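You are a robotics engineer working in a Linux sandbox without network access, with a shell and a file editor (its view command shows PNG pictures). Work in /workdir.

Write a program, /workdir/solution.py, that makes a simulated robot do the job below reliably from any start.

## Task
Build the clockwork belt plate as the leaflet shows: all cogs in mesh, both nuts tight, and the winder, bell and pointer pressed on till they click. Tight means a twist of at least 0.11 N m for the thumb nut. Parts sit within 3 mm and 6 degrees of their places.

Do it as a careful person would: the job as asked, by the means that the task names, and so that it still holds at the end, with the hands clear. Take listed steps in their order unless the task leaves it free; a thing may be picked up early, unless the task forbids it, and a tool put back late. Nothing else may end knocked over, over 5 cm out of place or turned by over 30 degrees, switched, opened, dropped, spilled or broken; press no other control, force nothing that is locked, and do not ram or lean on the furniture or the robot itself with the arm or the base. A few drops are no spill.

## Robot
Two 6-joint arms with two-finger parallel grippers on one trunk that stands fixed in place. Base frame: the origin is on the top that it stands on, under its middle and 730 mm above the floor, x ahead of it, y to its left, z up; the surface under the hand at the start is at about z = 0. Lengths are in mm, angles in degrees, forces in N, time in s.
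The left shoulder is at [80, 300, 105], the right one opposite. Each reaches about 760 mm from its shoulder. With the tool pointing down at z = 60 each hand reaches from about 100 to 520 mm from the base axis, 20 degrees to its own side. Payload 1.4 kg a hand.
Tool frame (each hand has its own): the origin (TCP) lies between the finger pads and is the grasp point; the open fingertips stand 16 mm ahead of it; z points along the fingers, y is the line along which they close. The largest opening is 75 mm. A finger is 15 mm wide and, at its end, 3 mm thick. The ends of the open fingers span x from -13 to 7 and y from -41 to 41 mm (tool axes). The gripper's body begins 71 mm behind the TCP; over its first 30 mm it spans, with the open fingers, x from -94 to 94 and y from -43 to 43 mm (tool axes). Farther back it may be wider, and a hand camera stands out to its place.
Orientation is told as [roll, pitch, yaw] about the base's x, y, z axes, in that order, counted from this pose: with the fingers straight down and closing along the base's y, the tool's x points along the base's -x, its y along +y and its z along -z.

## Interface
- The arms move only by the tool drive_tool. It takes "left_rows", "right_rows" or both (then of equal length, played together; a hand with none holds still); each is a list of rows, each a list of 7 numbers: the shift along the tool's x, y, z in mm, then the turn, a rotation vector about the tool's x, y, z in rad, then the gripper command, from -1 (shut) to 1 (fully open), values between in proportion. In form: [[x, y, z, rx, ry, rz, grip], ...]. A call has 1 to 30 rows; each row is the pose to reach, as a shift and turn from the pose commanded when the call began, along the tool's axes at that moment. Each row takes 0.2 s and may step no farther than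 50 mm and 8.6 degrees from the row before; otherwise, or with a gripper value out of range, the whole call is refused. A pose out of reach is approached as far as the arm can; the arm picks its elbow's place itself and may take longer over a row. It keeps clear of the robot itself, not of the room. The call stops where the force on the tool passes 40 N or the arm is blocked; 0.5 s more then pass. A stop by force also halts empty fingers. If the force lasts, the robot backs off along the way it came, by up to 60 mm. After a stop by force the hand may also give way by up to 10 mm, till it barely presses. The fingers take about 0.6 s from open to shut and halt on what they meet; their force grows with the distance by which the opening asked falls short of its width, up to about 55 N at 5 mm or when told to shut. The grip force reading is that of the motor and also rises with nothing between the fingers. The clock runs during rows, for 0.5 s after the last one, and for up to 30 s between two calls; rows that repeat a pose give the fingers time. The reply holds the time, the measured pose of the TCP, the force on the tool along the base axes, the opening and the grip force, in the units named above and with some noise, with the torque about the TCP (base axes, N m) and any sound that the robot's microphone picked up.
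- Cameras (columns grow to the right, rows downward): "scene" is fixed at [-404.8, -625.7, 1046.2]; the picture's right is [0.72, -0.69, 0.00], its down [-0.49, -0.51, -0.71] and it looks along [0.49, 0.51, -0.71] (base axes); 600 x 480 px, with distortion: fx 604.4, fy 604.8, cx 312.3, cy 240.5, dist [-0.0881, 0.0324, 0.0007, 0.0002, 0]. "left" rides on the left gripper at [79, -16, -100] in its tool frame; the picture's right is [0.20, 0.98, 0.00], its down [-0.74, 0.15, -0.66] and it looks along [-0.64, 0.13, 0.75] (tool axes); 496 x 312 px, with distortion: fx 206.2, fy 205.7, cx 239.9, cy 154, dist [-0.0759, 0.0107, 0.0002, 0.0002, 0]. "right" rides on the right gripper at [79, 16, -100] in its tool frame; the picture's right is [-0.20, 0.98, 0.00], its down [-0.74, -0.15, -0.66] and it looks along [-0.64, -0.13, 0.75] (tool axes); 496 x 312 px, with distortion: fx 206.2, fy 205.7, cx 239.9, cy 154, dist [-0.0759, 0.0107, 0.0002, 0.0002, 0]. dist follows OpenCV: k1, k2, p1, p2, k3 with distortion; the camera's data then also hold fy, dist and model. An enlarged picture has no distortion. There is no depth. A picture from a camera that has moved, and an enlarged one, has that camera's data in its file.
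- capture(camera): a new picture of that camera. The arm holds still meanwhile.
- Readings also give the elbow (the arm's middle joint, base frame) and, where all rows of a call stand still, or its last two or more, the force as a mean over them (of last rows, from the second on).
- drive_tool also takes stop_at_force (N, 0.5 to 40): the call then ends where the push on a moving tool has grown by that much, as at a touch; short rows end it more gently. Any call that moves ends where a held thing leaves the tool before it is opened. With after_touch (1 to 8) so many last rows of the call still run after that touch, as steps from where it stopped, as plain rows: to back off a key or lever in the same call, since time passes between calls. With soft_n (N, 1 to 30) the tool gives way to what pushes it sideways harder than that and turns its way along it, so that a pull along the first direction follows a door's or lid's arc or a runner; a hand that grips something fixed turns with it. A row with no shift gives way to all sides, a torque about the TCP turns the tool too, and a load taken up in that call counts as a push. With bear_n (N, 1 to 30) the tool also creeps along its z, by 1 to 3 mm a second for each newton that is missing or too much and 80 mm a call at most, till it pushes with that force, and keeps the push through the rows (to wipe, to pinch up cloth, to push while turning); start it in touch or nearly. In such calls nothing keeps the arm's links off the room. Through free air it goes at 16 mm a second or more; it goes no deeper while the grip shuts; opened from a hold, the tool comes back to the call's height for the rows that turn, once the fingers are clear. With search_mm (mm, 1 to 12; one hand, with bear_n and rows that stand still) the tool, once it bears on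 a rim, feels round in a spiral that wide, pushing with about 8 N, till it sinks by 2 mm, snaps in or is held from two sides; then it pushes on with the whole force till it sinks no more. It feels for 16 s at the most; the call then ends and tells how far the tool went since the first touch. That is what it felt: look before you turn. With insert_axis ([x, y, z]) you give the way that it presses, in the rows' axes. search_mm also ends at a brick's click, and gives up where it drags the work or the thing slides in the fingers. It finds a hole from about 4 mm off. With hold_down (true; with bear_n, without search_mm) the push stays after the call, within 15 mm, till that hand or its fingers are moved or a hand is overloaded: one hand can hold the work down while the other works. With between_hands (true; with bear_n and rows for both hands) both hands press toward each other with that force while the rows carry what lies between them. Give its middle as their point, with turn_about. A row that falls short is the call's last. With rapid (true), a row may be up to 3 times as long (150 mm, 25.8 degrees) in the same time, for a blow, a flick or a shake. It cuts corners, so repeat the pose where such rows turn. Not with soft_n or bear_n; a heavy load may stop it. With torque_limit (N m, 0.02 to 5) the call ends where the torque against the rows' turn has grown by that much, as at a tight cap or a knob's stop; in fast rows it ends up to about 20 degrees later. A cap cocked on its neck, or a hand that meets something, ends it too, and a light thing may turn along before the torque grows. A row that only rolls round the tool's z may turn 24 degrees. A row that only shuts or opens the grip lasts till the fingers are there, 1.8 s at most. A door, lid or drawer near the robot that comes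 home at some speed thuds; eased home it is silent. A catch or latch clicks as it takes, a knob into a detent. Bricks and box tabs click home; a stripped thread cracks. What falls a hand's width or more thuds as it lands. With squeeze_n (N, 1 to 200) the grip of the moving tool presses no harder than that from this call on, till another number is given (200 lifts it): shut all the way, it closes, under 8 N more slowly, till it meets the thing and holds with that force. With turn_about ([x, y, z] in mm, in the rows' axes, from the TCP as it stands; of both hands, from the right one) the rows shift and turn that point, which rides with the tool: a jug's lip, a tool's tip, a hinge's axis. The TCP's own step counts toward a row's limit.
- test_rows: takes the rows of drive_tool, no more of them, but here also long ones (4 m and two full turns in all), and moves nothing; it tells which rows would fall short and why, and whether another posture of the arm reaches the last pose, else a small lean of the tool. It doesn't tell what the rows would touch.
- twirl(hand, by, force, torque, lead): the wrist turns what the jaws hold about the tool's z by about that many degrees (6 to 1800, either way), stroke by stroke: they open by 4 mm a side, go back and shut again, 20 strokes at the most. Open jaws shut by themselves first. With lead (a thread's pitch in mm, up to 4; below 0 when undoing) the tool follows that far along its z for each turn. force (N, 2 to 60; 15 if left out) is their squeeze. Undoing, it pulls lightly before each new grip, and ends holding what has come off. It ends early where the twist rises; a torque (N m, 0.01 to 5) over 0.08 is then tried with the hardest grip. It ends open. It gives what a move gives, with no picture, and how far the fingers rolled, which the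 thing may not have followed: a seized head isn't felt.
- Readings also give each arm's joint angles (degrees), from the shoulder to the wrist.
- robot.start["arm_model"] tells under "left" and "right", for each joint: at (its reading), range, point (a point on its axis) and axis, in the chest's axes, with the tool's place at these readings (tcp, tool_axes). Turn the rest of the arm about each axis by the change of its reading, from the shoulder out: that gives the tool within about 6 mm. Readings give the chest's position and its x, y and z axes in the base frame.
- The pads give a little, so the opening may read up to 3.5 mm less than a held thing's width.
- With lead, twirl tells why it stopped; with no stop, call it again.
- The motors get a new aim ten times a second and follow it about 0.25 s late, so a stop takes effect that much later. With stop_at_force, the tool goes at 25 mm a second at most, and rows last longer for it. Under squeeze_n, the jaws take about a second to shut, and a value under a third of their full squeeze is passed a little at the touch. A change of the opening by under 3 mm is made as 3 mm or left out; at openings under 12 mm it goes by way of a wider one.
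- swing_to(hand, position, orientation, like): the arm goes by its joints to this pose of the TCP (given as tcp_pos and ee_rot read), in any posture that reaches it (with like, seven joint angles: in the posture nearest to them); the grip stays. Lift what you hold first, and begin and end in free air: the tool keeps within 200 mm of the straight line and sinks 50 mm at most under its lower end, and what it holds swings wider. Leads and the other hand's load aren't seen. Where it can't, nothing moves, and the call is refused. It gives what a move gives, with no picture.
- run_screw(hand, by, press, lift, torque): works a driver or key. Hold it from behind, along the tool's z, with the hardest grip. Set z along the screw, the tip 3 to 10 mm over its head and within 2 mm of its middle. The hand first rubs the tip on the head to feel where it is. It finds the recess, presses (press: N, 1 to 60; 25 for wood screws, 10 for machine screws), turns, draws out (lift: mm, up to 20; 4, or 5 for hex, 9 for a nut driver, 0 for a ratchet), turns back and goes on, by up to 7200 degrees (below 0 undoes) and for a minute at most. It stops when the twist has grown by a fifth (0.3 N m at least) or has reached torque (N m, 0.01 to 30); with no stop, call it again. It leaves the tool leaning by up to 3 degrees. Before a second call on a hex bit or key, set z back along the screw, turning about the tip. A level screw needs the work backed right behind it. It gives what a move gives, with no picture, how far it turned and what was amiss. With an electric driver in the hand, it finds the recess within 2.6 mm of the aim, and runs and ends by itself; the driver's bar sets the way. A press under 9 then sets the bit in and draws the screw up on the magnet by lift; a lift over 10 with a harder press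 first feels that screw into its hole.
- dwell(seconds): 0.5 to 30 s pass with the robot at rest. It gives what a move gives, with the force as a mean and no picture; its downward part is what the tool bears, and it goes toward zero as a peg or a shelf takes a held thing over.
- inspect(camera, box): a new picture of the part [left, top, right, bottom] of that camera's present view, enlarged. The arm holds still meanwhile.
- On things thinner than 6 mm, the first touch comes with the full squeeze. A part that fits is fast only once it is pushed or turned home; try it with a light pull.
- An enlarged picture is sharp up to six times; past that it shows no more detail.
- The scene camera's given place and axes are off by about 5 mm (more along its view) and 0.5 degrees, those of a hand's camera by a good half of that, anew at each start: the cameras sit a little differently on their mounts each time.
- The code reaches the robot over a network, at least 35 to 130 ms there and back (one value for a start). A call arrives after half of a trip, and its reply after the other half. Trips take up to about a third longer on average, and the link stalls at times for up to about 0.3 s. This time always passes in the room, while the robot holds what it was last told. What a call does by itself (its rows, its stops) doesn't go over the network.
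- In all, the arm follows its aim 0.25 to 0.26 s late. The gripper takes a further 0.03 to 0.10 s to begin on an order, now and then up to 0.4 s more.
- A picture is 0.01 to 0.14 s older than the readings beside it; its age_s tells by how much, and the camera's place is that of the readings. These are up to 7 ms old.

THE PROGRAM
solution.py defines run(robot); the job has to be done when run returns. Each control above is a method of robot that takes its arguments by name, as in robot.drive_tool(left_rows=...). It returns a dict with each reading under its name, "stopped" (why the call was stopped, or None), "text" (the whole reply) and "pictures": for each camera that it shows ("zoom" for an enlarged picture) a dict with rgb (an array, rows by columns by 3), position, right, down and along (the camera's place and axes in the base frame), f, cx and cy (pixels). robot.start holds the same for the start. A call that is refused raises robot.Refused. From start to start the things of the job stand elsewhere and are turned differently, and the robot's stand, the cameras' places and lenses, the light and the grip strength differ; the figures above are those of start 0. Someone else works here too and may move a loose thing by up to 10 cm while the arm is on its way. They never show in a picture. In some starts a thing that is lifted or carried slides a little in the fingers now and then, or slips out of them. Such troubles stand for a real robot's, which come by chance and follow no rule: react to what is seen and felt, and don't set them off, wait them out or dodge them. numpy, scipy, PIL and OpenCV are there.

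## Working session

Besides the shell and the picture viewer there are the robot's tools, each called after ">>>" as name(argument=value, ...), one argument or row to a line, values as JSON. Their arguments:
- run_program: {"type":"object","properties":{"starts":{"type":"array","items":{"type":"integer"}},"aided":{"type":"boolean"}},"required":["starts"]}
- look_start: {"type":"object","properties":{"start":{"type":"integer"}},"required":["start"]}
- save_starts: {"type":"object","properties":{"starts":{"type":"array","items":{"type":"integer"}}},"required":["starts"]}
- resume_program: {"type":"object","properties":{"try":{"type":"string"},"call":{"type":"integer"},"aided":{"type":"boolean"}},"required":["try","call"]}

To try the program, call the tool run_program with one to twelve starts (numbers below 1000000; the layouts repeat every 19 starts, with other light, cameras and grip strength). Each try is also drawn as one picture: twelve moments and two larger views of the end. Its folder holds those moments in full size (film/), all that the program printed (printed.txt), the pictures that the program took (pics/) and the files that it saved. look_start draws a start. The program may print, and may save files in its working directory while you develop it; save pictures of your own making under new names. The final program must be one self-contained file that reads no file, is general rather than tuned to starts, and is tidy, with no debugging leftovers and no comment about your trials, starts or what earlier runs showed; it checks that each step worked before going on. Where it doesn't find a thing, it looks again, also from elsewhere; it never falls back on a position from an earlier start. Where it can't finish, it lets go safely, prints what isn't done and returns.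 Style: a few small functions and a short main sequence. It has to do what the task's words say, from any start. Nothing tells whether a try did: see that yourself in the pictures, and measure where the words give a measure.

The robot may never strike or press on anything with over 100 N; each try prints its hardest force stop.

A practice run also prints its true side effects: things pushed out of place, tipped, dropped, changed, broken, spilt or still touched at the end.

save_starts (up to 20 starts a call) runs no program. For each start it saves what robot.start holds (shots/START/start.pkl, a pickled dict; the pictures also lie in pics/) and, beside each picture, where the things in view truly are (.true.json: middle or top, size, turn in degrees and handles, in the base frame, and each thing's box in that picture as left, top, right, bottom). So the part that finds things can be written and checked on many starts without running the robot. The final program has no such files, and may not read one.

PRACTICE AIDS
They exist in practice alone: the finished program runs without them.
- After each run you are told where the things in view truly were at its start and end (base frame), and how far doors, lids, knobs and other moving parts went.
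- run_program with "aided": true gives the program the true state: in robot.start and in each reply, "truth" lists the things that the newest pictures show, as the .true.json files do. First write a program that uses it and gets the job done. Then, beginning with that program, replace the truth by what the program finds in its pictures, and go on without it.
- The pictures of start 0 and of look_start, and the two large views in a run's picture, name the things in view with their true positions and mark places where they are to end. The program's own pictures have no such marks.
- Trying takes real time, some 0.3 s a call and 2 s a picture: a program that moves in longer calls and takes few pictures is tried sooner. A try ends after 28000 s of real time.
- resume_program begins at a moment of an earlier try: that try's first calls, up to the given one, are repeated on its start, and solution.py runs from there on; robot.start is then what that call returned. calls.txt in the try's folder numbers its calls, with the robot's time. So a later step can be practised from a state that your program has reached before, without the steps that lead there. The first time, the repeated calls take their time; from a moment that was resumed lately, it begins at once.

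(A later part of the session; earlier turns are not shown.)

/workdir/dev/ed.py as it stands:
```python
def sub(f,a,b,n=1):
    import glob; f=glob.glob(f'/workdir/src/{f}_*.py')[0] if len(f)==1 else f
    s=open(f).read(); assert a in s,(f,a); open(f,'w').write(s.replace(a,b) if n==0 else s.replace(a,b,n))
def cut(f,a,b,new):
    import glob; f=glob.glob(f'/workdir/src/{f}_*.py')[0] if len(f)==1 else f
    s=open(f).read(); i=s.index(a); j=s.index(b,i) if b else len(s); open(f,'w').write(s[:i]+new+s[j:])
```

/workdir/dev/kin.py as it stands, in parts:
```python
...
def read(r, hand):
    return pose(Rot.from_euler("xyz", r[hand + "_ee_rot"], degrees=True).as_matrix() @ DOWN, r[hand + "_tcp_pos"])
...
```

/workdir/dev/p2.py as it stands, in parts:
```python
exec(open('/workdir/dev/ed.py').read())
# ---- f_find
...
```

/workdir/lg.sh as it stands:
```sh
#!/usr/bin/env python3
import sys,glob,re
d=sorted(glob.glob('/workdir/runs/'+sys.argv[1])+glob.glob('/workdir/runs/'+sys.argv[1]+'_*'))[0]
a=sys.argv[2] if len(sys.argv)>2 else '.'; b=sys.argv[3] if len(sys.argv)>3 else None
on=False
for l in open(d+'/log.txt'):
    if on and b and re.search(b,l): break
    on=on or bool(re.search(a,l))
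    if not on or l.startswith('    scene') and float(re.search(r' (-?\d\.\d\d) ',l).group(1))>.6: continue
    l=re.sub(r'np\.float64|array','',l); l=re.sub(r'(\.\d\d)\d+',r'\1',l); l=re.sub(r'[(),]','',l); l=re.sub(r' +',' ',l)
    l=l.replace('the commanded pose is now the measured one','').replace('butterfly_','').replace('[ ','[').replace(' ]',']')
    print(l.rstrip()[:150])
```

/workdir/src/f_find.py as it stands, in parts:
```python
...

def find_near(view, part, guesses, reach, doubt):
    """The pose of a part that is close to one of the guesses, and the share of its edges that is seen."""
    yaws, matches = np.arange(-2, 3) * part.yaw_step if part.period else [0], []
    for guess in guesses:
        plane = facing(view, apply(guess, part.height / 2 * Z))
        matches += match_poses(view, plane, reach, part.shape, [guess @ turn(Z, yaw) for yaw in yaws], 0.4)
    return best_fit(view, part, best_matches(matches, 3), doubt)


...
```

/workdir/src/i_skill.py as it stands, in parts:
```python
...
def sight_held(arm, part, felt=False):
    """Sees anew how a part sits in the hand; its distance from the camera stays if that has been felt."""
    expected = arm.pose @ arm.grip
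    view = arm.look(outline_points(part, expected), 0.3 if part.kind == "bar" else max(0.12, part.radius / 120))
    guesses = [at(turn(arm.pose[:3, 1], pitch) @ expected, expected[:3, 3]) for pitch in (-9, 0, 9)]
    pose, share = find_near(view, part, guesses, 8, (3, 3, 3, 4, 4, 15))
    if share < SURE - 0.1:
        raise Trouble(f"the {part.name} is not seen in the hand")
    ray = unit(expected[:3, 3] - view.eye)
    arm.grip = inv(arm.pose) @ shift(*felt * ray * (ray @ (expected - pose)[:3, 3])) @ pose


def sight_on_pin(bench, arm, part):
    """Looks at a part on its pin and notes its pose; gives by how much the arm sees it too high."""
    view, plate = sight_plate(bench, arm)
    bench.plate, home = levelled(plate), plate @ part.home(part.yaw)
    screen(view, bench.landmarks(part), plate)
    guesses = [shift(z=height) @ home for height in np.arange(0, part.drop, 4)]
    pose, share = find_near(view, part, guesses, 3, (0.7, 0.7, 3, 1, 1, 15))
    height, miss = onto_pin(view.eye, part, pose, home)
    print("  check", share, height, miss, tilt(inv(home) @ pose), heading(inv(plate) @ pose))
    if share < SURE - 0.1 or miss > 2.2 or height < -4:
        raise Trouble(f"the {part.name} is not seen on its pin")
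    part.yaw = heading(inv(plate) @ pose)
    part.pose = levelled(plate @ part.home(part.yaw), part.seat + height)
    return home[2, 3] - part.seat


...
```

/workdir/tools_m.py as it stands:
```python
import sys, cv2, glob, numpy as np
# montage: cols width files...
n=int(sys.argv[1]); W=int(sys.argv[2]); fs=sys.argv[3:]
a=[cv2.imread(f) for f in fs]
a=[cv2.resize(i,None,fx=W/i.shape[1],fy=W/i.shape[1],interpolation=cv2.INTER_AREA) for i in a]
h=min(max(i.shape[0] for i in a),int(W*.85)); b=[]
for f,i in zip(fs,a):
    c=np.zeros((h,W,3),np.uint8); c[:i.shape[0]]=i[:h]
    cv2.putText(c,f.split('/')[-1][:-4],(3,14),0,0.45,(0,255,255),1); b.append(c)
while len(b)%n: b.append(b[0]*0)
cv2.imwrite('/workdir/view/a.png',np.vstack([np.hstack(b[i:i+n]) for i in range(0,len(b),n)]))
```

>>> run_program(
  starts=[40,41,42,43,44,45,46,47],
)

```text
start 40: the program ran to its end; ended at 295 s after 178 calls; force stops 0; side effects: none; picture: runs/029_start40/film.png
truly, at the start (base frame, mm): belt plate middle [317.0, 250.0, 36.0], turned -90.0 degrees; large gold cog middle [372.0, 84.0, 18.0], turned -73.0 degrees; copper double cog middle [58.0, 126.0, 13.0], turned 108.0 degrees; middle silver cog middle [194.0, 439.0, 14.0], turned -70.0 degrees; gold double cog middle [345.0, 415.0, 22.0], turned 92.0 degrees; single copper cog middle [491.0, 426.0, 18.0], turned 176.0 degrees; small silver cog middle [288.0, -36.0, 18.0], turned 103.0 degrees; cream collar middle [495.0, 181.0, 14.0], turned -111.0 degrees; bridge bar middle [455.0, 250.0, 22.0], turned -90.0 degrees; black pillar middle [344.0, 566.0, 23.0], turned 27.0 degrees; black pillar middle [250.0, 84.0, 23.0], turned 98.0 degrees; thumb nut middle [438.0, 529.0, 16.0], turned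 132.0 degrees; thumb nut middle [468.0, 93.0, 16.0], turned 69.0 degrees; butterfly winder middle [358.0, -73.0, 14.0], turned 32.0 degrees; silver bell middle [502.0, 284.0, 18.0], turned -108.0 degrees; red pointer middle [495.0, 48.0, 16.0], turned -78.0 degrees
truly, at the end (base frame, mm): belt plate middle [322.0, 258.0, 36.0], turned -91.0 degrees; large gold cog middle [311.0, 312.0, 29.0], turned -45.0 degrees; copper double cog middle [58.0, 126.0, 13.0], turned 108.0 degrees; middle silver cog middle [194.0, 439.0, 14.0], turned -70.0 degrees; gold double cog middle [345.0, 415.0, 22.0], turned 92.0 degrees; single copper cog middle [491.0, 426.0, 18.0], turned 176.0 degrees; small silver cog middle [288.0, -36.0, 18.0], turned 103.0 degrees; cream collar middle [495.0, 181.0, 14.0], turned -110.0 degrees; bridge bar middle [455.0, 250.0, 22.0], turned -90.0 degrees; black pillar middle [344.0, 566.0, 23.0], turned 27.0 degrees; black pillar middle [250.0, 84.0, 23.0], turned 98.0 degrees; thumb nut middle [357.0, 343.0, 64.0], turned 72.0 degrees; thumb nut middle [468.0, 93.0, 16.0], turned 69.0 degrees; butterfly winder middle [358.0, -73.0, 14.0], turned 32.0 degrees; silver bell middle [502.0, 284.0, 18.0], turned -108.0 degrees; red pointer middle [495.0, 48.0, 16.0], turned -78.0 degrees
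fitted .0.............

start 41: the program ran to its end; ended at 317 s after 174 calls; force stops 0; side effects: none; picture: runs/029_start41/film.png
truly, at the start (base frame, mm): belt plate middle [317.0, 150.0, 36.0], turned -90.0 degrees; large gold cog middle [200.0, -119.0, 17.0], turned 176.0 degrees; copper double cog middle [357.0, -29.0, 22.0], turned 136.0 degrees; middle silver cog middle [265.0, 320.0, 17.0], turned 22.0 degrees; gold double cog middle [190.0, 366.0, 18.0], turned 106.0 degrees; single copper cog middle [278.0, 434.0, 18.0], turned -166.0 degrees; small silver cog middle [491.0, -35.0, 18.0], turned -146.0 degrees; cream collar middle [380.0, 424.0, 14.0], turned 41.0 degrees; bridge bar middle [455.0, 150.0, 22.0], turned -90.0 degrees; black pillar middle [423.0, 366.0, 23.0], turned 117.0 degrees; black pillar middle [375.0, -161.0, 23.0], turned 59.0 degrees; thumb nut middle [491.0, 391.0, 16.0], turned 35.0 degrees; thumb nut middle [511.0, 276.0, 16.0], turned -126.0 degrees; butterfly winder middle [487.0, -132.0, 14.0], turned -115.0 degrees; silver bell middle [434.0, 412.0, 18.0], turned 74.0 degrees; red pointer middle [236.0, -190.0, 16.0], turned -91.0 degrees
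truly, at the end (base frame, mm): belt plate middle [313.0, 160.0, 36.0], turned -94.0 degrees; large gold cog middle [200.0, -119.0, 17.0], turned 176.0 degrees; copper double cog middle [357.0, -29.0, 22.0], turned 136.0 degrees; middle silver cog middle [265.0, 320.0, 17.0], turned 22.0 degrees; gold double cog middle [190.0, 366.0, 18.0], turned 106.0 degrees; single copper cog middle [278.0, 434.0, 18.0], turned -166.0 degrees; small silver cog middle [491.0, -35.0, 18.0], turned -146.0 degrees; cream collar middle [380.0, 424.0, 14.0], turned 41.0 degrees; bridge bar middle [455.0, 150.0, 22.0], turned -90.0 degrees; black pillar middle [423.0, 366.0, 23.0], turned 117.0 degrees; black pillar middle [375.0, -161.0, 23.0], turned 59.0 degrees; thumb nut middle [352.0, 244.0, 64.0], turned -58.0 degrees; thumb nut middle [511.0, 276.0, 16.0], turned -126.0 degrees; butterfly winder middle [305.0, 215.0, 55.0], turned 86.0 degrees; silver bell middle [434.0, 412.0, 18.0], turned 74.0 degrees; red pointer middle [236.0, -190.0, 16.0], turned -91.0 degrees
fitted ............0..

start 42: the program ran to its end; ended at 292 s after 180 calls; force stops 0; side effects: none; picture: runs/029_start42/film.png
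truly, at the start (base frame, mm): belt plate middle [317.0, 50.0, 36.0], turned -90.0 degrees; large gold cog middle [345.0, -125.0, 18.0], turned 36.0 degrees; copper double cog middle [293.0, -245.0, 22.0], turned 51.0 degrees; middle silver cog middle [265.0, 220.0, 17.0], turned 22.0 degrees; gold double cog middle [345.0, 215.0, 22.0], turned 92.0 degrees; single copper cog middle [342.0, 307.0, 18.0], turned -10.0 degrees; small silver cog middle [176.0, -158.0, 9.0], turned -165.0 degrees; cream collar middle [300.0, 387.0, 14.0], turned -118.0 degrees; bridge bar middle [455.0, 50.0, 22.0], turned -90.0 degrees; black pillar middle [387.0, 372.0, 23.0], turned -63.0 degrees; black pillar middle [484.0, -210.0, 23.0], turned -76.0 degrees; thumb nut middle [494.0, 168.0, 16.0], turned 72.0 degrees; thumb nut middle [513.0, -71.0, 16.0], turned 89.0 degrees; butterfly winder middle [466.0, -70.0, 14.0], turned -15.0 degrees; silver bell middle [502.0, 315.0, 18.0], turned -104.0 degrees; red pointer middle [447.0, -275.0, 16.0], turned 31.0 degrees
truly, at the end (base frame, mm): belt plate middle [313.0, 52.0, 36.0], turned -91.0 degrees; large gold cog middle [345.0, -125.0, 18.0], turned 36.0 degrees; copper double cog middle [293.0, -245.0, 22.0], turned 51.0 degrees; middle silver cog middle [265.0, 220.0, 17.0], turned 22.0 degrees; gold double cog middle [345.0, 215.0, 22.0], turned 92.0 degrees; single copper cog middle [342.0, 307.0, 18.0], turned -10.0 degrees; small silver cog middle [176.0, -158.0, 9.0], turned -165.0 degrees; cream collar middle [346.0, 54.0, 25.0], turned -165.0 degrees; bridge bar middle [455.0, 50.0, 22.0], turned -90.0 degrees; black pillar middle [387.0, 372.0, 23.0], turned -63.0 degrees; black pillar middle [484.0, -210.0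, 23.0], turned -76.0 degrees; thumb nut middle [344.0, -15.0, 64.0], turned -18.0 degrees; thumb nut middle [513.0, -71.0, 16.0], turned 88.0 degrees; butterfly winder middle [466.0, -70.0, 14.0], turned -15.0 degrees; silver bell middle [502.0, 315.0, 18.0], turned -104.0 degrees; red pointer middle [297.0, -32.0, 45.0], turned -67.0 degrees
fitted 0.............0

start 43: the program ran to its end; ended at 191 s after 118 calls; force stops 0; side effects: none; picture: runs/029_start43/film.png
truly, at the start (base frame, mm): belt plate middle [317.0, 150.0, 36.0], turned -90.0 degrees; large gold cog middle [402.0, -177.0, 18.0], turned -47.0 degrees; copper double cog middle [216.0, 0.0, 22.0], turned 169.0 degrees; middle silver cog middle [199.0, 322.0, 15.0], turned -180.0 degrees; gold double cog middle [345.0, 315.0, 22.0], turned 92.0 degrees; single copper cog middle [257.0, 449.0, 18.0], turned -72.0 degrees; small silver cog middle [296.0, 3.0, 18.0], turned 141.0 degrees; cream collar middle [494.0, 209.0, 14.0], turned 48.0 degrees; bridge bar middle [455.0, 150.0, 22.0], turned -90.0 degrees; black pillar middle [422.0, -55.0, 23.0], turned -75.0 degrees; black pillar middle [521.0, -82.0, 23.0], turned 61.0 degrees; thumb nut middle [490.0, 399.0, 16.0], turned 40.0 degrees; thumb nut middle [428.0, -88.0, 16.0], turned -176.0 degrees; butterfly winder middle [252.0, -163.0, 14.0], turned 147.0 degrees; silver bell middle [370.0, 469.0, 18.0], turned -148.0 degrees; red pointer middle [369.0, -103.0, 16.0], turned -133.0 degrees
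truly, at the end (base frame, mm): belt plate middle [316.0, 150.0, 36.0], turned -90.0 degrees; large gold cog middle [402.0, -177.0, 18.0], turned -47.0 degrees; copper double cog middle [216.0, 0.0, 22.0], turned 169.0 degrees; middle silver cog middle [199.0, 322.0, 15.0], turned -180.0 degrees; gold double cog middle [345.0, 315.0, 22.0], turned 92.0 degrees; single copper cog middle [257.0, 449.0, 18.0], turned -72.0 degrees; small silver cog middle [296.0, 3.0, 18.0], turned 141.0 degrees; cream collar middle [494.0, 209.0, 14.0], turned 49.0 degrees; bridge bar middle [455.0, 150.0, 22.0], turned -90.0 degrees; black pillar middle [422.0, -55.0, 23.0], turned -75.0 degrees; black pillar middle [521.0, -82.0, 23.0], turned 61.0 degrees; thumb nut middle [428.0, -88.0, 16.0], turned -176.0 degrees; butterfly winder middle [303.0, 204.0, 55.0], turned 91.0 degrees; silver bell middle [370.0, 469.0, 18.0], turned -148.0 degrees; red pointer middle [369.0, -103.0, 16.0], turned -133.0 degrees; green project board middle [370.0, 150.0, 10.0], turned -90.0 degrees
fitted ............0..

start 44: the program ran to its end; ended at 276 s after 166 calls; force stops 0; side effects: none; picture: runs/029_start44/film.png
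truly, at the start (base frame, mm): belt plate middle [317.0, -50.0, 36.0], turned -90.0 degrees; large gold cog middle [340.0, -396.0, 18.0], turned 168.0 degrees; copper double cog middle [309.0, -205.0, 22.0], turned -108.0 degrees; middle silver cog middle [106.0, 74.0, 8.0], turned -34.0 degrees; gold double cog middle [345.0, 115.0, 22.0], turned 92.0 degrees; single copper cog middle [276.0, 287.0, 18.0], turned -3.0 degrees; small silver cog middle [253.0, -361.0, 18.0], turned -132.0 degrees; cream collar middle [449.0, 95.0, 14.0], turned -11.0 degrees; bridge bar middle [455.0, -50.0, 22.0], turned -90.0 degrees; black pillar middle [429.0, 172.0, 23.0], turned -15.0 degrees; black pillar middle [374.0, -187.0, 23.0], turned -122.0 degrees; thumb nut middle [233.0, 217.0, 16.0], turned 48.0 degrees; thumb nut middle [447.0, -298.0, 16.0], turned -170.0 degrees; butterfly winder middle [457.0, -209.0, 14.0], turned -156.0 degrees; silver bell middle [509.0, -42.0, 18.0], turned 8.0 degrees; red pointer middle [454.0, -250.0, 16.0], turned 127.0 degrees
truly, at the end (base frame, mm): belt plate middle [306.0, -32.0, 36.0], turned -96.0 degrees; large gold cog middle [340.0, -396.0, 18.0], turned 169.0 degrees; copper double cog middle [309.0, -205.0, 22.0], turned -108.0 degrees; middle silver cog middle [106.0, 74.0, 8.0], turned -34.0 degrees; gold double cog middle [345.0, 115.0, 22.0], turned 92.0 degrees; single copper cog middle [276.0, 287.0, 18.0], turned -2.0 degrees; small silver cog middle [253.0, -361.0, 18.0], turned -132.0 degrees; cream collar middle [449.0, 95.0, 14.0], turned -11.0 degrees; bridge bar middle [455.0, -50.0, 22.0], turned -90.0 degrees; black pillar middle [429.0, 172.0, 23.0], turned -15.0 degrees; black pillar middle [374.0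, -187.0, 23.0], turned -122.0 degrees; thumb nut middle [348.0, 49.0, 64.0], turned 26.0 degrees; thumb nut middle [447.0, -298.0, 16.0], turned -170.0 degrees; butterfly winder middle [299.0, 23.0, 55.0], turned 83.0 degrees; silver bell middle [509.0, -42.0, 18.0], turned 8.0 degrees; red pointer middle [454.0, -250.0, 16.0], turned 127.0 degrees
fitted ............0..

start 45: the program ran to its end; ended at 293 s after 158 calls; force stops 0; side effects: none; picture: runs/029_start45/film.png
truly, at the start (base frame, mm): belt plate middle [267.0, 200.0, 36.0], turned -90.0 degrees; large gold cog middle [295.0, 25.0, 18.0], turned 36.0 degrees; copper double cog middle [115.0, 56.0, 13.0], turned 87.0 degrees; middle silver cog middle [215.0, 370.0, 17.0], turned 22.0 degrees; gold double cog middle [295.0, 365.0, 22.0], turned 92.0 degrees; single copper cog middle [280.0, 543.0, 18.0], turned 23.0 degrees; small silver cog middle [316.0, -65.0, 18.0], turned 74.0 degrees; cream collar middle [390.0, 500.0, 14.0], turned -158.0 degrees; bridge bar middle [405.0, 200.0, 22.0], turned -90.0 degrees; black pillar middle [130.0, 457.0, 14.0], turned -118.0 degrees; black pillar middle [356.0, -128.0, 23.0], turned 84.0 degrees; thumb nut middle [450.0, 396.0, 16.0], turned 70.0 degrees; thumb nut middle [189.0, 26.0, 16.0], turned 70.0 degrees; butterfly winder middle [413.0, -92.0, 14.0], turned 180.0 degrees; silver bell middle [199.0, 526.0, 18.0], turned -47.0 degrees; red pointer middle [461.0, 277.0, 16.0], turned 38.0 degrees
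truly, at the end (base frame, mm): belt plate middle [274.0, 211.0, 36.0], turned -91.0 degrees; large gold cog middle [263.0, 264.0, 29.0], turned 75.0 degrees; copper double cog middle [115.0, 56.0, 13.0], turned 87.0 degrees; middle silver cog middle [215.0, 370.0, 17.0], turned 22.0 degrees; gold double cog middle [295.0, 365.0, 22.0], turned 92.0 degrees; single copper cog middle [280.0, 543.0, 18.0], turned 23.0 degrees; small silver cog middle [316.0, -65.0, 18.0], turned 74.0 degrees; cream collar middle [390.0, 500.0, 14.0], turned -158.0 degrees; bridge bar middle [405.0, 200.0, 22.0], turned -90.0 degrees; black pillar middle [130.0, 457.0, 14.0], turned -118.0 degrees; black pillar middle [356.0, -128.0, 23.0], turned 84.0 degrees; thumb nut middle [308.0, 296.0, 64.0], turned 61.0 degrees; thumb nut middle [189.0, 26.0, 16.0], turned 70.0 degrees; butterfly winder middle [413.0, -92.0, 14.0], turned 180.0 degrees; silver bell middle [199.0, 526.0, 18.0], turned -47.0 degrees; red pointer middle [460.0, 277.0, 16.0], turned 38.0 degrees
fitted .0.............

start 46: the program ran to its end; ended at 306 s after 177 calls; force stops 0; side effects: none; picture: runs/029_start46/film.png
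truly, at the start (base frame, mm): belt plate middle [317.0, 50.0, 36.0], turned -90.0 degrees; large gold cog middle [352.0, -169.0, 18.0], turned -63.0 degrees; copper double cog middle [241.0, -105.0, 22.0], turned 16.0 degrees; middle silver cog middle [265.0, 220.0, 17.0], turned 22.0 degrees; gold double cog middle [194.0, 260.0, 19.0], turned 86.0 degrees; single copper cog middle [404.0, 361.0, 18.0], turned 111.0 degrees; small silver cog middle [425.0, -253.0, 18.0], turned -61.0 degrees; cream collar middle [411.0, -66.0, 14.0], turned -177.0 degrees; bridge bar middle [455.0, 50.0, 22.0], turned -90.0 degrees; black pillar middle [106.0, -113.0, 14.0], turned -141.0 degrees; thumb nut middle [321.0, 281.0, 16.0], turned 164.0 degrees; thumb nut middle [494.0, -142.0, 16.0], turned -18.0 degrees; butterfly winder middle [262.0, -210.0, 14.0], turned 117.0 degrees; silver bell middle [477.0, 342.0, 18.0], turned 47.0 degrees; red pointer middle [301.0, -274.0, 16.0], turned 52.0 degrees; green project board middle [370.0, 50.0, 10.0], turned -90.0 degrees
truly, at the end (base frame, mm): belt plate middle [309.0, 61.0, 36.0], turned -95.0 degrees; large gold cog middle [352.0, -169.0, 18.0], turned -63.0 degrees; copper double cog middle [241.0, -105.0, 22.0], turned 16.0 degrees; middle silver cog middle [265.0, 220.0, 17.0], turned 22.0 degrees; gold double cog middle [194.0, 260.0, 19.0], turned 86.0 degrees; single copper cog middle [404.0, 361.0, 18.0], turned 111.0 degrees; small silver cog middle [425.0, -253.0, 18.0], turned -61.0 degrees; cream collar middle [411.0, -66.0, 14.0], turned -177.0 degrees; bridge bar middle [455.0, 50.0, 22.0], turned -90.0 degrees; black pillar middle [106.0, -113.0, 14.0], turned -141.0 degrees; thumb nut middle [349.0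, 144.0, 64.0], turned 126.0 degrees; thumb nut middle [494.0, -142.0, 16.0], turned -18.0 degrees; butterfly winder middle [301.0, 116.0, 55.0], turned 86.0 degrees; silver bell middle [477.0, 342.0, 18.0], turned 47.0 degrees; red pointer middle [301.0, -274.0, 16.0], turned 52.0 degrees; green project board middle [370.0, 50.0, 10.0], turned -90.0 degrees
fitted ............0..

start 47: the program ran to its end; ended at 301 s after 204 calls; force stops 0; side effects: none; picture: runs/029_start47/film.png
truly, at the start (base frame, mm): belt plate middle [317.0, 150.0, 36.0], turned -90.0 degrees; large gold cog middle [345.0, -25.0, 18.0], turned 36.0 degrees; copper double cog middle [233.0, -39.0, 22.0], turned 47.0 degrees; middle silver cog middle [256.0, 341.0, 17.0], turned -35.0 degrees; gold double cog middle [345.0, 315.0, 22.0], turned 92.0 degrees; single copper cog middle [292.0, 454.0, 18.0], turned 45.0 degrees; small silver cog middle [375.0, -157.0, 18.0], turned 167.0 degrees; cream collar middle [424.0, 297.0, 14.0], turned -90.0 degrees; bridge bar middle [455.0, 150.0, 22.0], turned -90.0 degrees; black pillar middle [512.0, 399.0, 23.0], turned 172.0 degrees; black pillar middle [434.0, 40.0, 23.0], turned 2.0 degrees; thumb nut middle [502.0, 274.0, 16.0], turned 45.0 degrees; thumb nut middle [237.0, -155.0, 16.0], turned -1.0 degrees; butterfly winder middle [474.0, -101.0, 14.0], turned -143.0 degrees; silver bell middle [365.0, 474.0, 18.0], turned 1.0 degrees; red pointer middle [495.0, 72.0, 16.0], turned 103.0 degrees
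truly, at the end (base frame, mm): belt plate middle [321.0, 139.0, 36.0], turned -90.0 degrees; large gold cog middle [345.0, -25.0, 18.0], turned 36.0 degrees; copper double cog middle [233.0, -39.0, 22.0], turned 47.0 degrees; middle silver cog middle [256.0, 341.0, 17.0], turned -35.0 degrees; gold double cog middle [345.0, 315.0, 22.0], turned 92.0 degrees; single copper cog middle [292.0, 454.0, 18.0], turned 45.0 degrees; small silver cog middle [375.0, -157.0, 18.0], turned 167.0 degrees; cream collar middle [354.0, 142.0, 25.0], turned -125.0 degrees; bridge bar middle [455.0, 150.0, 22.0], turned -90.0 degrees; black pillar middle [434.0, 40.0, 23.0], turned 2.0 degrees; thumb nut middle [354.0, 73.0, 64.0], turned 2.0 degrees; thumb nut middle [237.0, -155.0, 16.0], turned -2.0 degrees; butterfly winder middle [474.0, -101.0, 14.0], turned -143.0 degrees; silver bell middle [365.0, 474.0, 18.0], turned 1.0 degrees; red pointer middle [303.0, 54.0, 45.0], turned -106.0 degrees; green project board middle [370.0, 150.0, 10.0], turned -90.0 degrees
fitted 0.............0
```

```bash
cd /workdir; for s in 42 47 43; do echo "##### $s"; ./lg.sh 029_start$s "== step" | grep -v "gap\|_plate\|scene" | head -70; done
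```

```text
##### 42
== step 0 cream collar 354.59
cream collar [298.43 382.71 8.73] left 5.76
 v014_loose_cream_collar 0.97 [295.22 381.71 8.45] 1.1
 loose [295.39 381.78 8.63] 0.02
 v015_held_cream_collar 0.53 [1.98 0.67 -0.92 0.49 0.64 0.43]
 v016_held_cream_collar 0.68 [0.13 -0.12 -0.34 -0.16 0.14 0.59]
 depth [12.87] 16.26 [-0.51 0.3]
 v018_held_cream_collar 0.58 [-0.43 0.11 0.84 -0.23 -0.95 -0.07]
 entry 15.93 15.34 0.25 0.07
 seat 0 0.48 [-0.2 -0.5 1.4]
 v021_pin_cream_collar 0.75 [-2.42 0.69 2.85 -1.45 1.49 -2.15]
 check 0.75 -0.52 1.10 2.08 -47.12
== step 11 thumb nut 482.15
thumb nut [493.53 164.52 8.72] left 6.66
 v022_loose_thumb_nut 0.89 [493.37 165.11 8.23] 0.0
 loose [493.31 164.97 7.99] -1.00
 v023_held_thumb_nut 0.69 [0.77 -2.62 -0.2 -0.27 0.04 -2.41]
 v024_held_thumb_nut 0.54 [-0.42 -0.03 -0.54 -0.21 0.33 2.03]
 depth [6.67] 5.98 [-0.49 -0.78]
 v026_held_thumb_nut 0.63 [0.39 0.08 0.45 0.46 -0.16 -0.61]
 entry 5.25 5.96 0.23 0.05
NUT IN
[-0.1 1.3 -3.1]
 v028_held_thumb_nut 0.64 [-0.47 -0.35 -0.69 0.06 -0.33 0.04]
 v030_regain 0.78 [318.73 40.63 9.77 -0.82 0.27 0.42]
 depth [14.2] 13.21 [-3.46 3.1]
 v031_held_thumb_nut 0.61 [0.03 -0.03 -0.01 0.05 -0.1 1.03]
 entry 5.46 5.99 0.24 0.19
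NUT IN
[-1.7 2.0 -3.9]
 v033_held_thumb_nut 0.63 [-0.41 -0.28 -0.47 -0.19 0.09 1.6]
 depth [9.28] 8.30 [0.05 0.23]
 v035_held_thumb_nut 0.65 [0.01 -0.04 -0.03 0.09 -0.33 -1.73]
 entry 5.40 5.97 0.25 0.13
NUT IN
 v038_pin_thumb_nut 0.69 [-0.77 -0.06 4.38 -0.34 0.37 0.05]
 check 0.69 5.36 0.36 0.50 -89.94
== step 14 red pointer 685.88
red pointer [442.35 -282.95 9.07] right 10.56
 v039_loose_red_pointer 0.78 [436.73 -287.52 10.01] 0.4
 loose [436.74 -287.46 9.97] 0.96
 v040_held_red_pointer 0.68 [2.35 3.81 -4.53 -0.5 0.96 1.84]
 v041_held_red_pointer 0.72 [-0.45 2.11 3.32 0.59 -1.44 -13.27]
 depth [7.39] 7.15 [0.14 0.52]
 v043_held_red_pointer 0.65 [0.02 -0.01 -0.1 -0.2 0.11 -12.05]
 entry 7.80 7.20 0.29 0.44
 press 8 1.60 [-0.36 -1.06] 0.25 [-1.3 -1.8 7.6]
 press 14 1.07 [-0.16 -1.1] 0.34 [-0.4 -2.6 13.7]
 ! 176 drive_tool None ['heard: snap']
 press 18 0.02 [-0.1 -1.15] 0.43 [-0.7 -1.3 17.2]
 v046_pin_red_pointer 0.77 [0.1 -0.04 0.68 0.04 -0.35 24.71]
 check 0.76 0.76 0.06 0.34 -64.93
##### 47
== step 0 cream collar 350.62
cream collar [426.19 292.47 8.42] left 5.35
 v014_loose_cream_collar 0.98 [423.32 291.88 9.06] 0.6
 loose [422.79 291.93 8.99] 0.38
 v015_held_cream_collar 0.86 [1.59 0.01 0.34 0.89 -0.39 2.07]
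 v016_held_cream_collar 0.83 [0.09 -0.1 -0.28 -0.27 0.33 0.69]
 depth [12.23] 12.33 [-0.22 -0.02]
 v018_held_cream_collar 0.62 [0.8 -0.22 -1.27 0.11 -0.05 0.]
 entry 13.38 14.12 0.25 0.56
 seat 0 -0.70 [1.3 0.6 4.6]
 v021_pin_cream_collar 0.84 [-2.93 1.25 4.45 -0.18 1.91 2.31]
 check 0.84 0.10 1.39 1.91 -27.55
== step 11 thumb nut 466.86
thumb nut [503.64 268.99 8.82] left 0.50
 v022_loose_thumb_nut 0.88 [505.12 269.86 8.89] 0.8
 loose [505.22 269.85 8.67] -0.33
 v023_held_thumb_nut 0.79 [0.86 0.29 1.46 1.31 -0.28 -0.25]
 v024_held_thumb_nut 0.80 [0.01 -0.04 -0.07 -0.12 0.07 -0.33]
 depth [6.63] 5.79 [0.62 -0.43]
 v026_held_thumb_nut 0.79 [-0.02 -0.01 0.05 -0.06 -0.17 0.02]
 entry 5.17 5.51 0.12 0.40
NUT IN
[-0.9 0.9 -3.8]
 v028_held_thumb_nut 0.77 [0.26 -0.04 -0.2 0.34 -0.38 -0.07]
 depth [7.3] 6.70 [0.08 -1.58]
 v030_held_thumb_nut 0.79 [0.03 -0.12 -0.11 -0.2 -0.17 -0.03]
 entry 5.24 5.40 0.13 0.35
NUT IN
[0.0 0.6 -4.0]
 v032_held_thumb_nut 0.77 [0.27 -0.13 -0.26 0.09 -0.34 0.13]
 depth [8.97] 7.83 [0.28 -1.95]
 v034_held_thumb_nut 0.77 [-0.04 0.06 0.18 0.12 -0.28 0.01]
 entry 5.20 5.40 0.09 0.36
NUT IN
 v037_pin_thumb_nut 0.66 [1.28 -1.41 1.92 -0.97 -0.7 -3.15]
 check 0.66 4.35 0.82 1.19 -48.14
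== step 14 red pointer 686.75
red pointer [499.21 60.6 8.58] left 6.99
 v038_loose_red_pointer 0.79 [500.46 54.96 11.9] 1.0
 loose [500.42 54.89 12.11] 3.10
 v039_held_red_pointer 0.74 [-0.07 1.05 -2.27 0.41 0.36 -1.59]
 v040_held_red_pointer 0.80 [-0.01 -0.03 -0.03 -0.04 0.16 12.]
 depth [2.96 3.04] 2.25 [-0.81 1.42]
 v042_held_red_pointer 0.78 [0.31 0.43 0.17 -0.3 -0.04 0.01]
 entry 2.77 2.08 2.09 0.43
 v044_held_red_pointer 0.80 [-0.46 -0.81 -1.3 0.09 0.02 -0.]
 depth [9.58] 8.97 [-0.18 -0.2]
 v046_held_red_pointer 0.79 [-0.48 -0.68 -1.19 -0.06 0.13 -0.01]
 entry 9.10 10.50 0.48 0.65
 press 8 -0.44 [-1.6 -0.24] 0.01 [-1.6 1.2 5.5]
 press 14 -1.67 [-1.99 -0.98] 0.00 [-0.2 1.5 12.4]
 press 18 -2.36 [-2.18 -1.27] 0.00 [-0.2 1.3 14.8]
 ! 200 drive_tool None ['heard: snap']
 press 22 -3.59 [-2.57 -1.92] -0.09 [-0.1 1.6 18.8]
 v049_pin_red_pointer 0.72 [0.58 0.89 3.17 0.34 -1.57 -15.79]
 check 0.72 1.62 0.50 1.60 -105.73
##### 43
== step 10 thumb nut 387.43
thumb nut [488.51 400.93 8.76] left 6.12
 v015_loose_thumb_nut 0.07 [504.15 399.73 5.98] 0.8
FAILED thumb nut Traceback most recent call last:
 File "solution.py" line 1776 in run
 arm yaw = fetchbench part
 ~~~~~^^^^^^^^^^^^^
 File "solution.py" line 1398 in fetch
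 pickbench arm errand
 ~~~~^^^^^^^^^^^^^^^^^^^^
 File "solution.py" line 1371 in pick
 grabbench arm errand sight_loose
 ~~~~^^^^^^^^^^^^^^^^^^^^^^^^^^^^^^^^^
 File "solution.py" line 1362 in grab
 error = sightbench arm part
 File "solution.py" line 1286 in sight_loose
 raise Troublef"the {part.name} is not where it was"
<run_path>.Trouble: the thumb nut is not where it was

== step 12 butterfly winder 415.15
butterfly winder [241.54 -174.69 17.49] left 19.49
 v016_loose_winder 0.78 [240.26 -176.61 20.66] 102.3
 loose [240.26 -176.61 20.66] 2.78
 v017_held_winder 0.82 [-1.28 -1.75 0.95 0.49 0.26 -0.78]
 v018_held_winder 0.70 [-0. -0.02 0.21 -0.08 -0.18 -0.02]
 depth [9.05] 8.61 [-0.66 -0.14]
 v020_held_winder 0.69 [0.06 0.01 -0.14 0. -0.01 -0.04]
 entry 7.65 8.62 0.34 0.13
 v023_pin_winder 0.66 [1.04 0.23 0.1 -0.08 -0.08 0.09]
 check 0.65 1.94 0.60 0.11 29.39
 v025_pin_winder 0.59 [0.64 0.3 1.11 0.06 -0.24 0.34]
 check 0.58 1.97 0.35 0.24 29.72
 press 8 1.45 [1.4 -0.35] -0.11 [-1.6 0.2 7.6]
 press 14 0.49 [1.49 -0.13] -0.21 [-1.6 0.0 13.0]
 press 18 0.30 [1.49 -0.33] -0.31 [-0.1 0.4 17.5]
 ! 114 drive_tool None ['heard: snap']
 press 22 -0.77 [1.93 -0.27] -0.31 [-0.5 0.9 21.0]
 v027_pin_winder 0.54 [0.25 0.03 0.25 0.21 -0.61 0.71]
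 check 0.54 0.33 0.05 0.64 0.39
```

```bash
cd /workdir && python3 tools_m.py 4 380 runs/029_start42/v03[9]_*.jpg runs/029_start42/v04[013]_*.jpg runs/029_start47/v03[89]_*.jpg runs/029_start47/v04[02]_*.jpg; grep -h -E "depth|entry|Setback|FAILED|check" runs/029_start4[01456]/log.txt | sed 's/  */ /g; s/\(\.[0-9][0-9]\)[0-9]*/\1/g' | tr '\n' ';'
```

```text
 depth [9.19] 9.29 [0.21 0.06]; entry 9.01 8.92 0.25 0.50; check 0.86 -0.36 0.49 0.17 29.92; depth [6.67] 6.26 [1.42 0.2 ]; entry 5.22 5.90 0.22 0.14; depth [10.31] 9.89 [-1.77 0.9 ]; entry 4.59 5.42 0.42 0.32; depth [10.12] 9.79 [ 1.35 -0.5 ]; entry 5.04 5.62 0.23 0.10; check 0.87 5.09 0.16 0.34 -60.66;Setback: there is no way to bring the black pillar within reach.;Setback: there is no way to bring the black pillar within reach.;Setback: there is no way to bring the black pillar within reach.;FAILED black pillar install; depth [6.56] 6.16 [0.14 0.25]; entry 5.22 5.93 0.26 0.54; depth [10.46] 10.08 [0.84 0.88]; entry 5.08 5.79 0.24 0.24; depth [12.89] 12.51 [ 2.68 -1.38]; entry 5.12 6.05 0.32 0.34; check 0.82 5.02 0.38 1.02 -90.27; depth [9.19] 8.98 [-1.56 -0.46]; entry 7.71 8.62 0.30 0.17; check 0.67 0.87 0.32 0.56 21.73; check 0.62 1.72 0.31 0.56 21.79; check 0.71 0.35 0.14 0.41 -0.43; depth [7.33] 6.42 [0.1 0.07]; entry 5.08 5.75 0.24 0.16; depth [5.91] 5.20 [0.43 0.59]; entry 4.85 5.58 0.31 0.35; depth [8.81] 7.85 [-0.22 1.67]; entry 5.08 5.64 0.19 0.32; check 0.82 5.31 0.20 1.03 -16.20; depth [10.3] 9.14 [-0.68 0.01]; entry 8.13 8.69 0.20 0.54; check 0.61 1.65 0.60 0.14 29.50; check 0.60 2.24 0.24 0.28 29.72; check 0.63 0.49 0.16 0.68 -0.53; depth [8.91] 11.01 [-0.13 0.16]; entry 11.41 10.72 0.26 0.69; check 0.93 -0.44 0.44 0.24 44.90; depth [7.01] 6.81 [0.16 0.33]; entry 5.11 5.64 0.18 0.49; depth [6.35] 6.05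 [0.94 0.41]; entry 5.19 5.72 0.21 0.31; depth [9.67] 9.46 [0.53 0.38]; entry 5.14 5.62 0.17 0.34; check 0.86 5.13 0.31 0.96 -14.71;Setback: there is no way to bring the black pillar within reach.;Setback: there is no way to bring the black pillar within reach.;Setback: there is no way to bring the black pillar within reach.;FAILED black pillar install; depth [6.5] 6.11 [ 0.28 -0.02]; entry 5.15 6.04 0.31 0.25; depth [10.33] 10.04 [0.2 0.37]; entry 5.11 5.91 0.27 0.10; depth [13.09] 12.70 [ 0.36 -0.4 ]; entry 4.84 5.79 0.32 0.23; check 0.90 5.14 0.47 0.89 -30.66; depth [10.12] 9.26 [-0.89 0.29]; entry 8.11 9.06 0.31 0.28; check 0.69 2.32 0.05 0.46 28.74; check 0.61 2.08 0.40 0.05 28.85; check 0.69 0.40 0.15 0.44 0.83;
```

View /workdir/view/a.png

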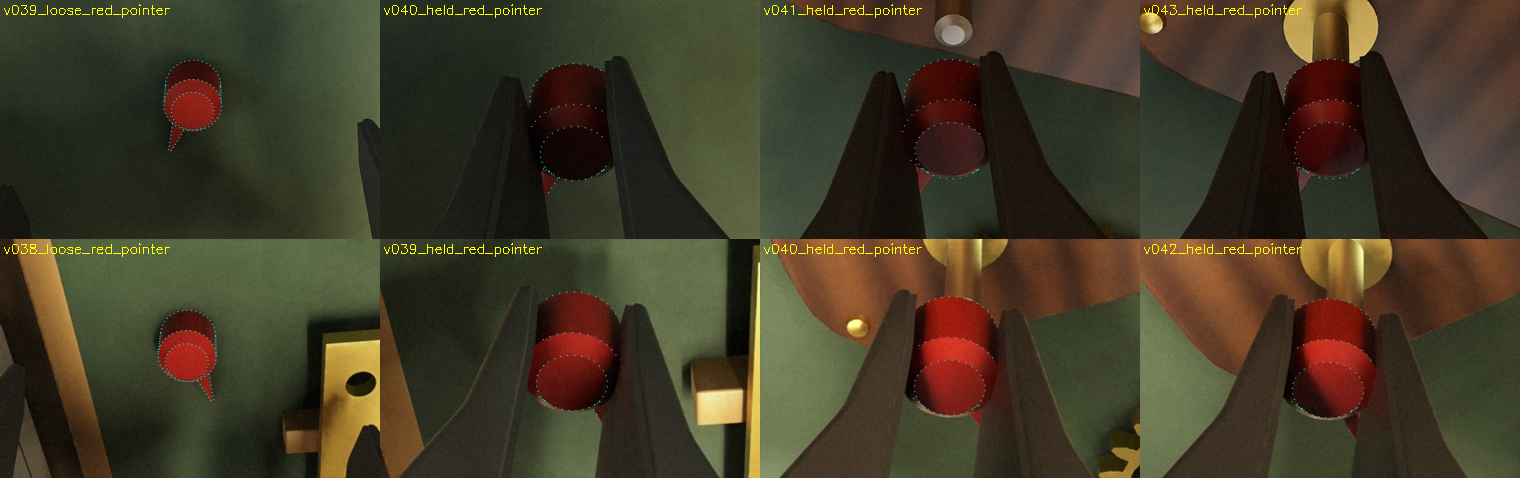

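```bash
cd /workdir && python3 - <<'E'
exec(open('/workdir/dev/ed.py').read())
sub('f','def find_near(view, part, guesses, reach, doubt):','def find_near(view, part, guesses, reach, doubt, turning):')
sub('f','if part.period else [0], []','if turning else [0], []')
sub('i','(3, 3, 3, 4, 4, 15))','(3, 3, 3, 4, 4, 15), part.kind in ("cog", "bar"))')
sub('i','(0.7, 0.7, 3, 1, 1, 15))','(0.7, 0.7, 3, 1, 1, 15), part.period > 0)')
E
./lg.sh 026_start26 "== step 7" "== step 9" | grep -E "pillar|Setback" | grep -v held; ./lg.sh 026_start33 "== step 7" "== step 9" | grep -v "gap\|plate" | head -60
```

```text
== step 7 black pillar: call 451 2016 s sim 835
black pillar [359.74 -135.82 6.02] left 8.48
 v117_loose_black_pillar 0.94 [356.45 -132.58 6.69] 2.0
== step 8 black pillar: call 496 2192 s sim 904
black pillar [494.82 341.88 20.87] left 6.32
 v129_loose_black_pillar 0.00 None
Setback: the black pillar is not where it was.
 scene black pillar 0.35 [-2.86 61.01 -0.21] 1.5
 v131_loose_black_pillar 0.68 [498.03 351.09 17.55] 0.7
black pillar [498.03 351.09 17.55] left 4.99
 v132_loose_black_pillar 0.21 [494.98 358.45 27.02] 21.9
Setback: the black pillar is not where it was.
 scene black pillar 0.36 [-2.47 61.43 -0.27] 1.5
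 v134_loose_black_pillar 0.00 None
 v135_loose_black_pillar 0.38 [395.09 251.79 8.32] 3.1
 v136_loose_black_pillar 0.20 [563.8 526.55 -0.22] 0.4
 v137_loose_black_pillar 0.39 [388.74 363.01 8.74] 8.0
 v138_loose_black_pillar 0.94 [363.01 189.02 8.69] 8.8
black pillar [363.01 189.02 8.69] left 3.14
 v139_loose_black_pillar 0.00 None
Setback: the black pillar is not where it was.
 scene black pillar 0.35 [-2.72 61.39 -0.24] 2.2
 v141_loose_black_pillar 0.44 [323.87 47.83 8.69] 8.1
 v142_loose_black_pillar 0.31 [358.98 194.26 8.68] 7.4
 v143_loose_black_pillar 0.30 [391.76 141.69 8.52] 3.7
 v144_loose_black_pillar 0.35 [395.14 252.07 8.57] 1.2
 v145_loose_black_pillar 0.00 None
 v146_loose_black_pillar 0.21 [211.05 293.58 18.68] 2.6
 v147_loose_black_pillar 0.42 [301.16 -93.64 8.75] 8.8
 v148_loose_black_pillar 0.24 [419.6 -74.9 8.84] 1.2
 v149_loose_black_pillar 0.43 [380.51 358.89 8.46] 8.5
 v150_loose_black_pillar 0.39 [497.56 352.56 19.86] 10.8
 v151_loose_black_pillar 0.33 [241.65 97.75 19.03] 1.0
 v152_loose_black_pillar 0.84 [132.81 459.75 -1.6] 1.9
black pillar [132.81 459.75 -1.6] left 1.43
 v153_loose_black_pillar 0.80 [130.61 455.98 2.09] 1.5
== step 7 black pillar: call 361 1528 s sim 532
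black pillar [384.92 379.54 8.42] left 6.12
 v093_loose_black_pillar 0.61 [383.03 382.28 6.98] 1.4
 loose [382.87 382.19 7.22] -1.38
 v094_held_black_pillar 0.65 [2.16 0.58 -1.19 -1.38 1.6 0.04]
 v095_held_black_pillar 0.69 [-0.8 0.02 1.38 0.93 -2.26 0.08]
 depth 6.5 0.62 [-0.98 0.65]
 v097_held_black_pillar 0.74 [-0.48 0.05 0.65 0.08 -0.09 -0.]
 depth 9 1.19 [-0.25 -0.27]
 v099_held_black_pillar 0.72 [-0.4 0.05 0.49 -0.01 0.01 -0.01]
 depth 9 1.40 [0.36 -0.45]
 v101_held_black_pillar 0.72 [-0.39 0.07 0.5 0.04 0.08 0.01]
 depth 9 9.30 [-1.06 0.63]
 seat 0 -0.89 [0.2 0.1 1.5]
 v104_held_black_pillar 0.43 [0.07 -0.4 -0.33 -0.04 -0.74 -0.99]
 check 0.43 -0.42 [0.09] 0.73 -30.82
== step 8 black pillar: call 400 1684 s sim 601
black pillar [350.49 -211.99 8.28] right 8.56
 v105_loose_black_pillar 0.88 [345.49 -213.66 6.92] 0.4
 loose [344.91 -213.74 7.38] -1.21
 v106_held_black_pillar 0.70 [1.36 0.19 -0.94 -0.98 2.49 -0.16]
 v107_held_black_pillar 0.60 [-0.3 -0.12 0.54 0.78 -1.95 0.01]
 depth 6.5 5.72 [1.47 -0.14]
 v109_held_black_pillar 0.56 [2.99 2.21 -3.68 -0.1 -0.08 0.01]
 depth 9 -3.02 [-0.23 0.22]
 v111_held_black_pillar 0.53 [3.27 2.6 -4.52 -0.06 2.12 -0.11]
 depth 9 -3.01 [0.12 -0.35]
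 v113_held_black_pillar 0.58 [4.2 3.34 -5.46 -1.64 6.13 -0.01]
 depth 9 10.59 [2.03 3.15]
 seat 0 6.25 [0.7 -1.2 8.5]
 seat 0 6.25 [-0.8 0.0 8.3]
 v116_held_black_pillar 0.18 [0.34 5.11 2.34 0.3 0.57 -0.9]
Setback: the black pillar is not seen on its pin.
 v118_held_black_pillar 0.21 [1. 7.12 3.61 -0.13 -0.24 -0.17]
Setback: the black pillar is not seen on its pin.
 scene black pillar 0.00 None
 v120_loose_black_pillar 0.85 [9.18 508.82 -0.11] 7.3
black pillar [9.18 508.82 -0.11] left 3.78
 v121_loose_black_pillar 0.03 [-21.53 511.32 2.97] 21.1
Setback: the black pillar is not where it was.
 scene black pillar 0.39 [94.47 256.12 -0.54] 2.5
 v123_loose_black_pillar 0.52 [184.45 360.81 2.03] 20.2
black pillar [184.45 360.81 2.03] left 11.17
 v124_loose_black_pillar 0.00 None
Setback: the black pillar is not where it was.
 scene black pillar 0.00 None
 v126_loose_black_pillar 0.33 [187.29 368.66 0.11] 1.2
 v127_loose_black_pillar 0.40 [197.79 327.17 6.96] 18.0
 v128_loose_black_pillar 0.49 [184.22 361.93 2.16] 21.5
 v129_loose_black_pillar 0.74 [383.44 535.29 8.53] 3.8
black pillar [383.44 535.29 8.53] left 4.86
 v130_loose_black_pillar 0.08 [366.17 536.32 5.04] 21.0
Setback: the black pillar is not where it was.
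FAILED black pillar Traceback most recent call last:
 File "solution.py" line 1678 in run
 try: installbenchpart
 ~~~~~~~^^^^^^^^^^^^
 File "solution.py" line 1580 in install
 raise Troublef"the {part.name} could not be fitted"
<run_path>.Trouble: the black pillar could not be fitted
```

```bash
cd /workdir && python3 tools_m.py 4 400 runs/026_start26/v13[18]_*.jpg runs/026_start33/v12[09]_*.jpg runs/026_start33/v10[479]_*.jpg runs/026_start33/v116_*.jpg
```

```text
(no output)
```

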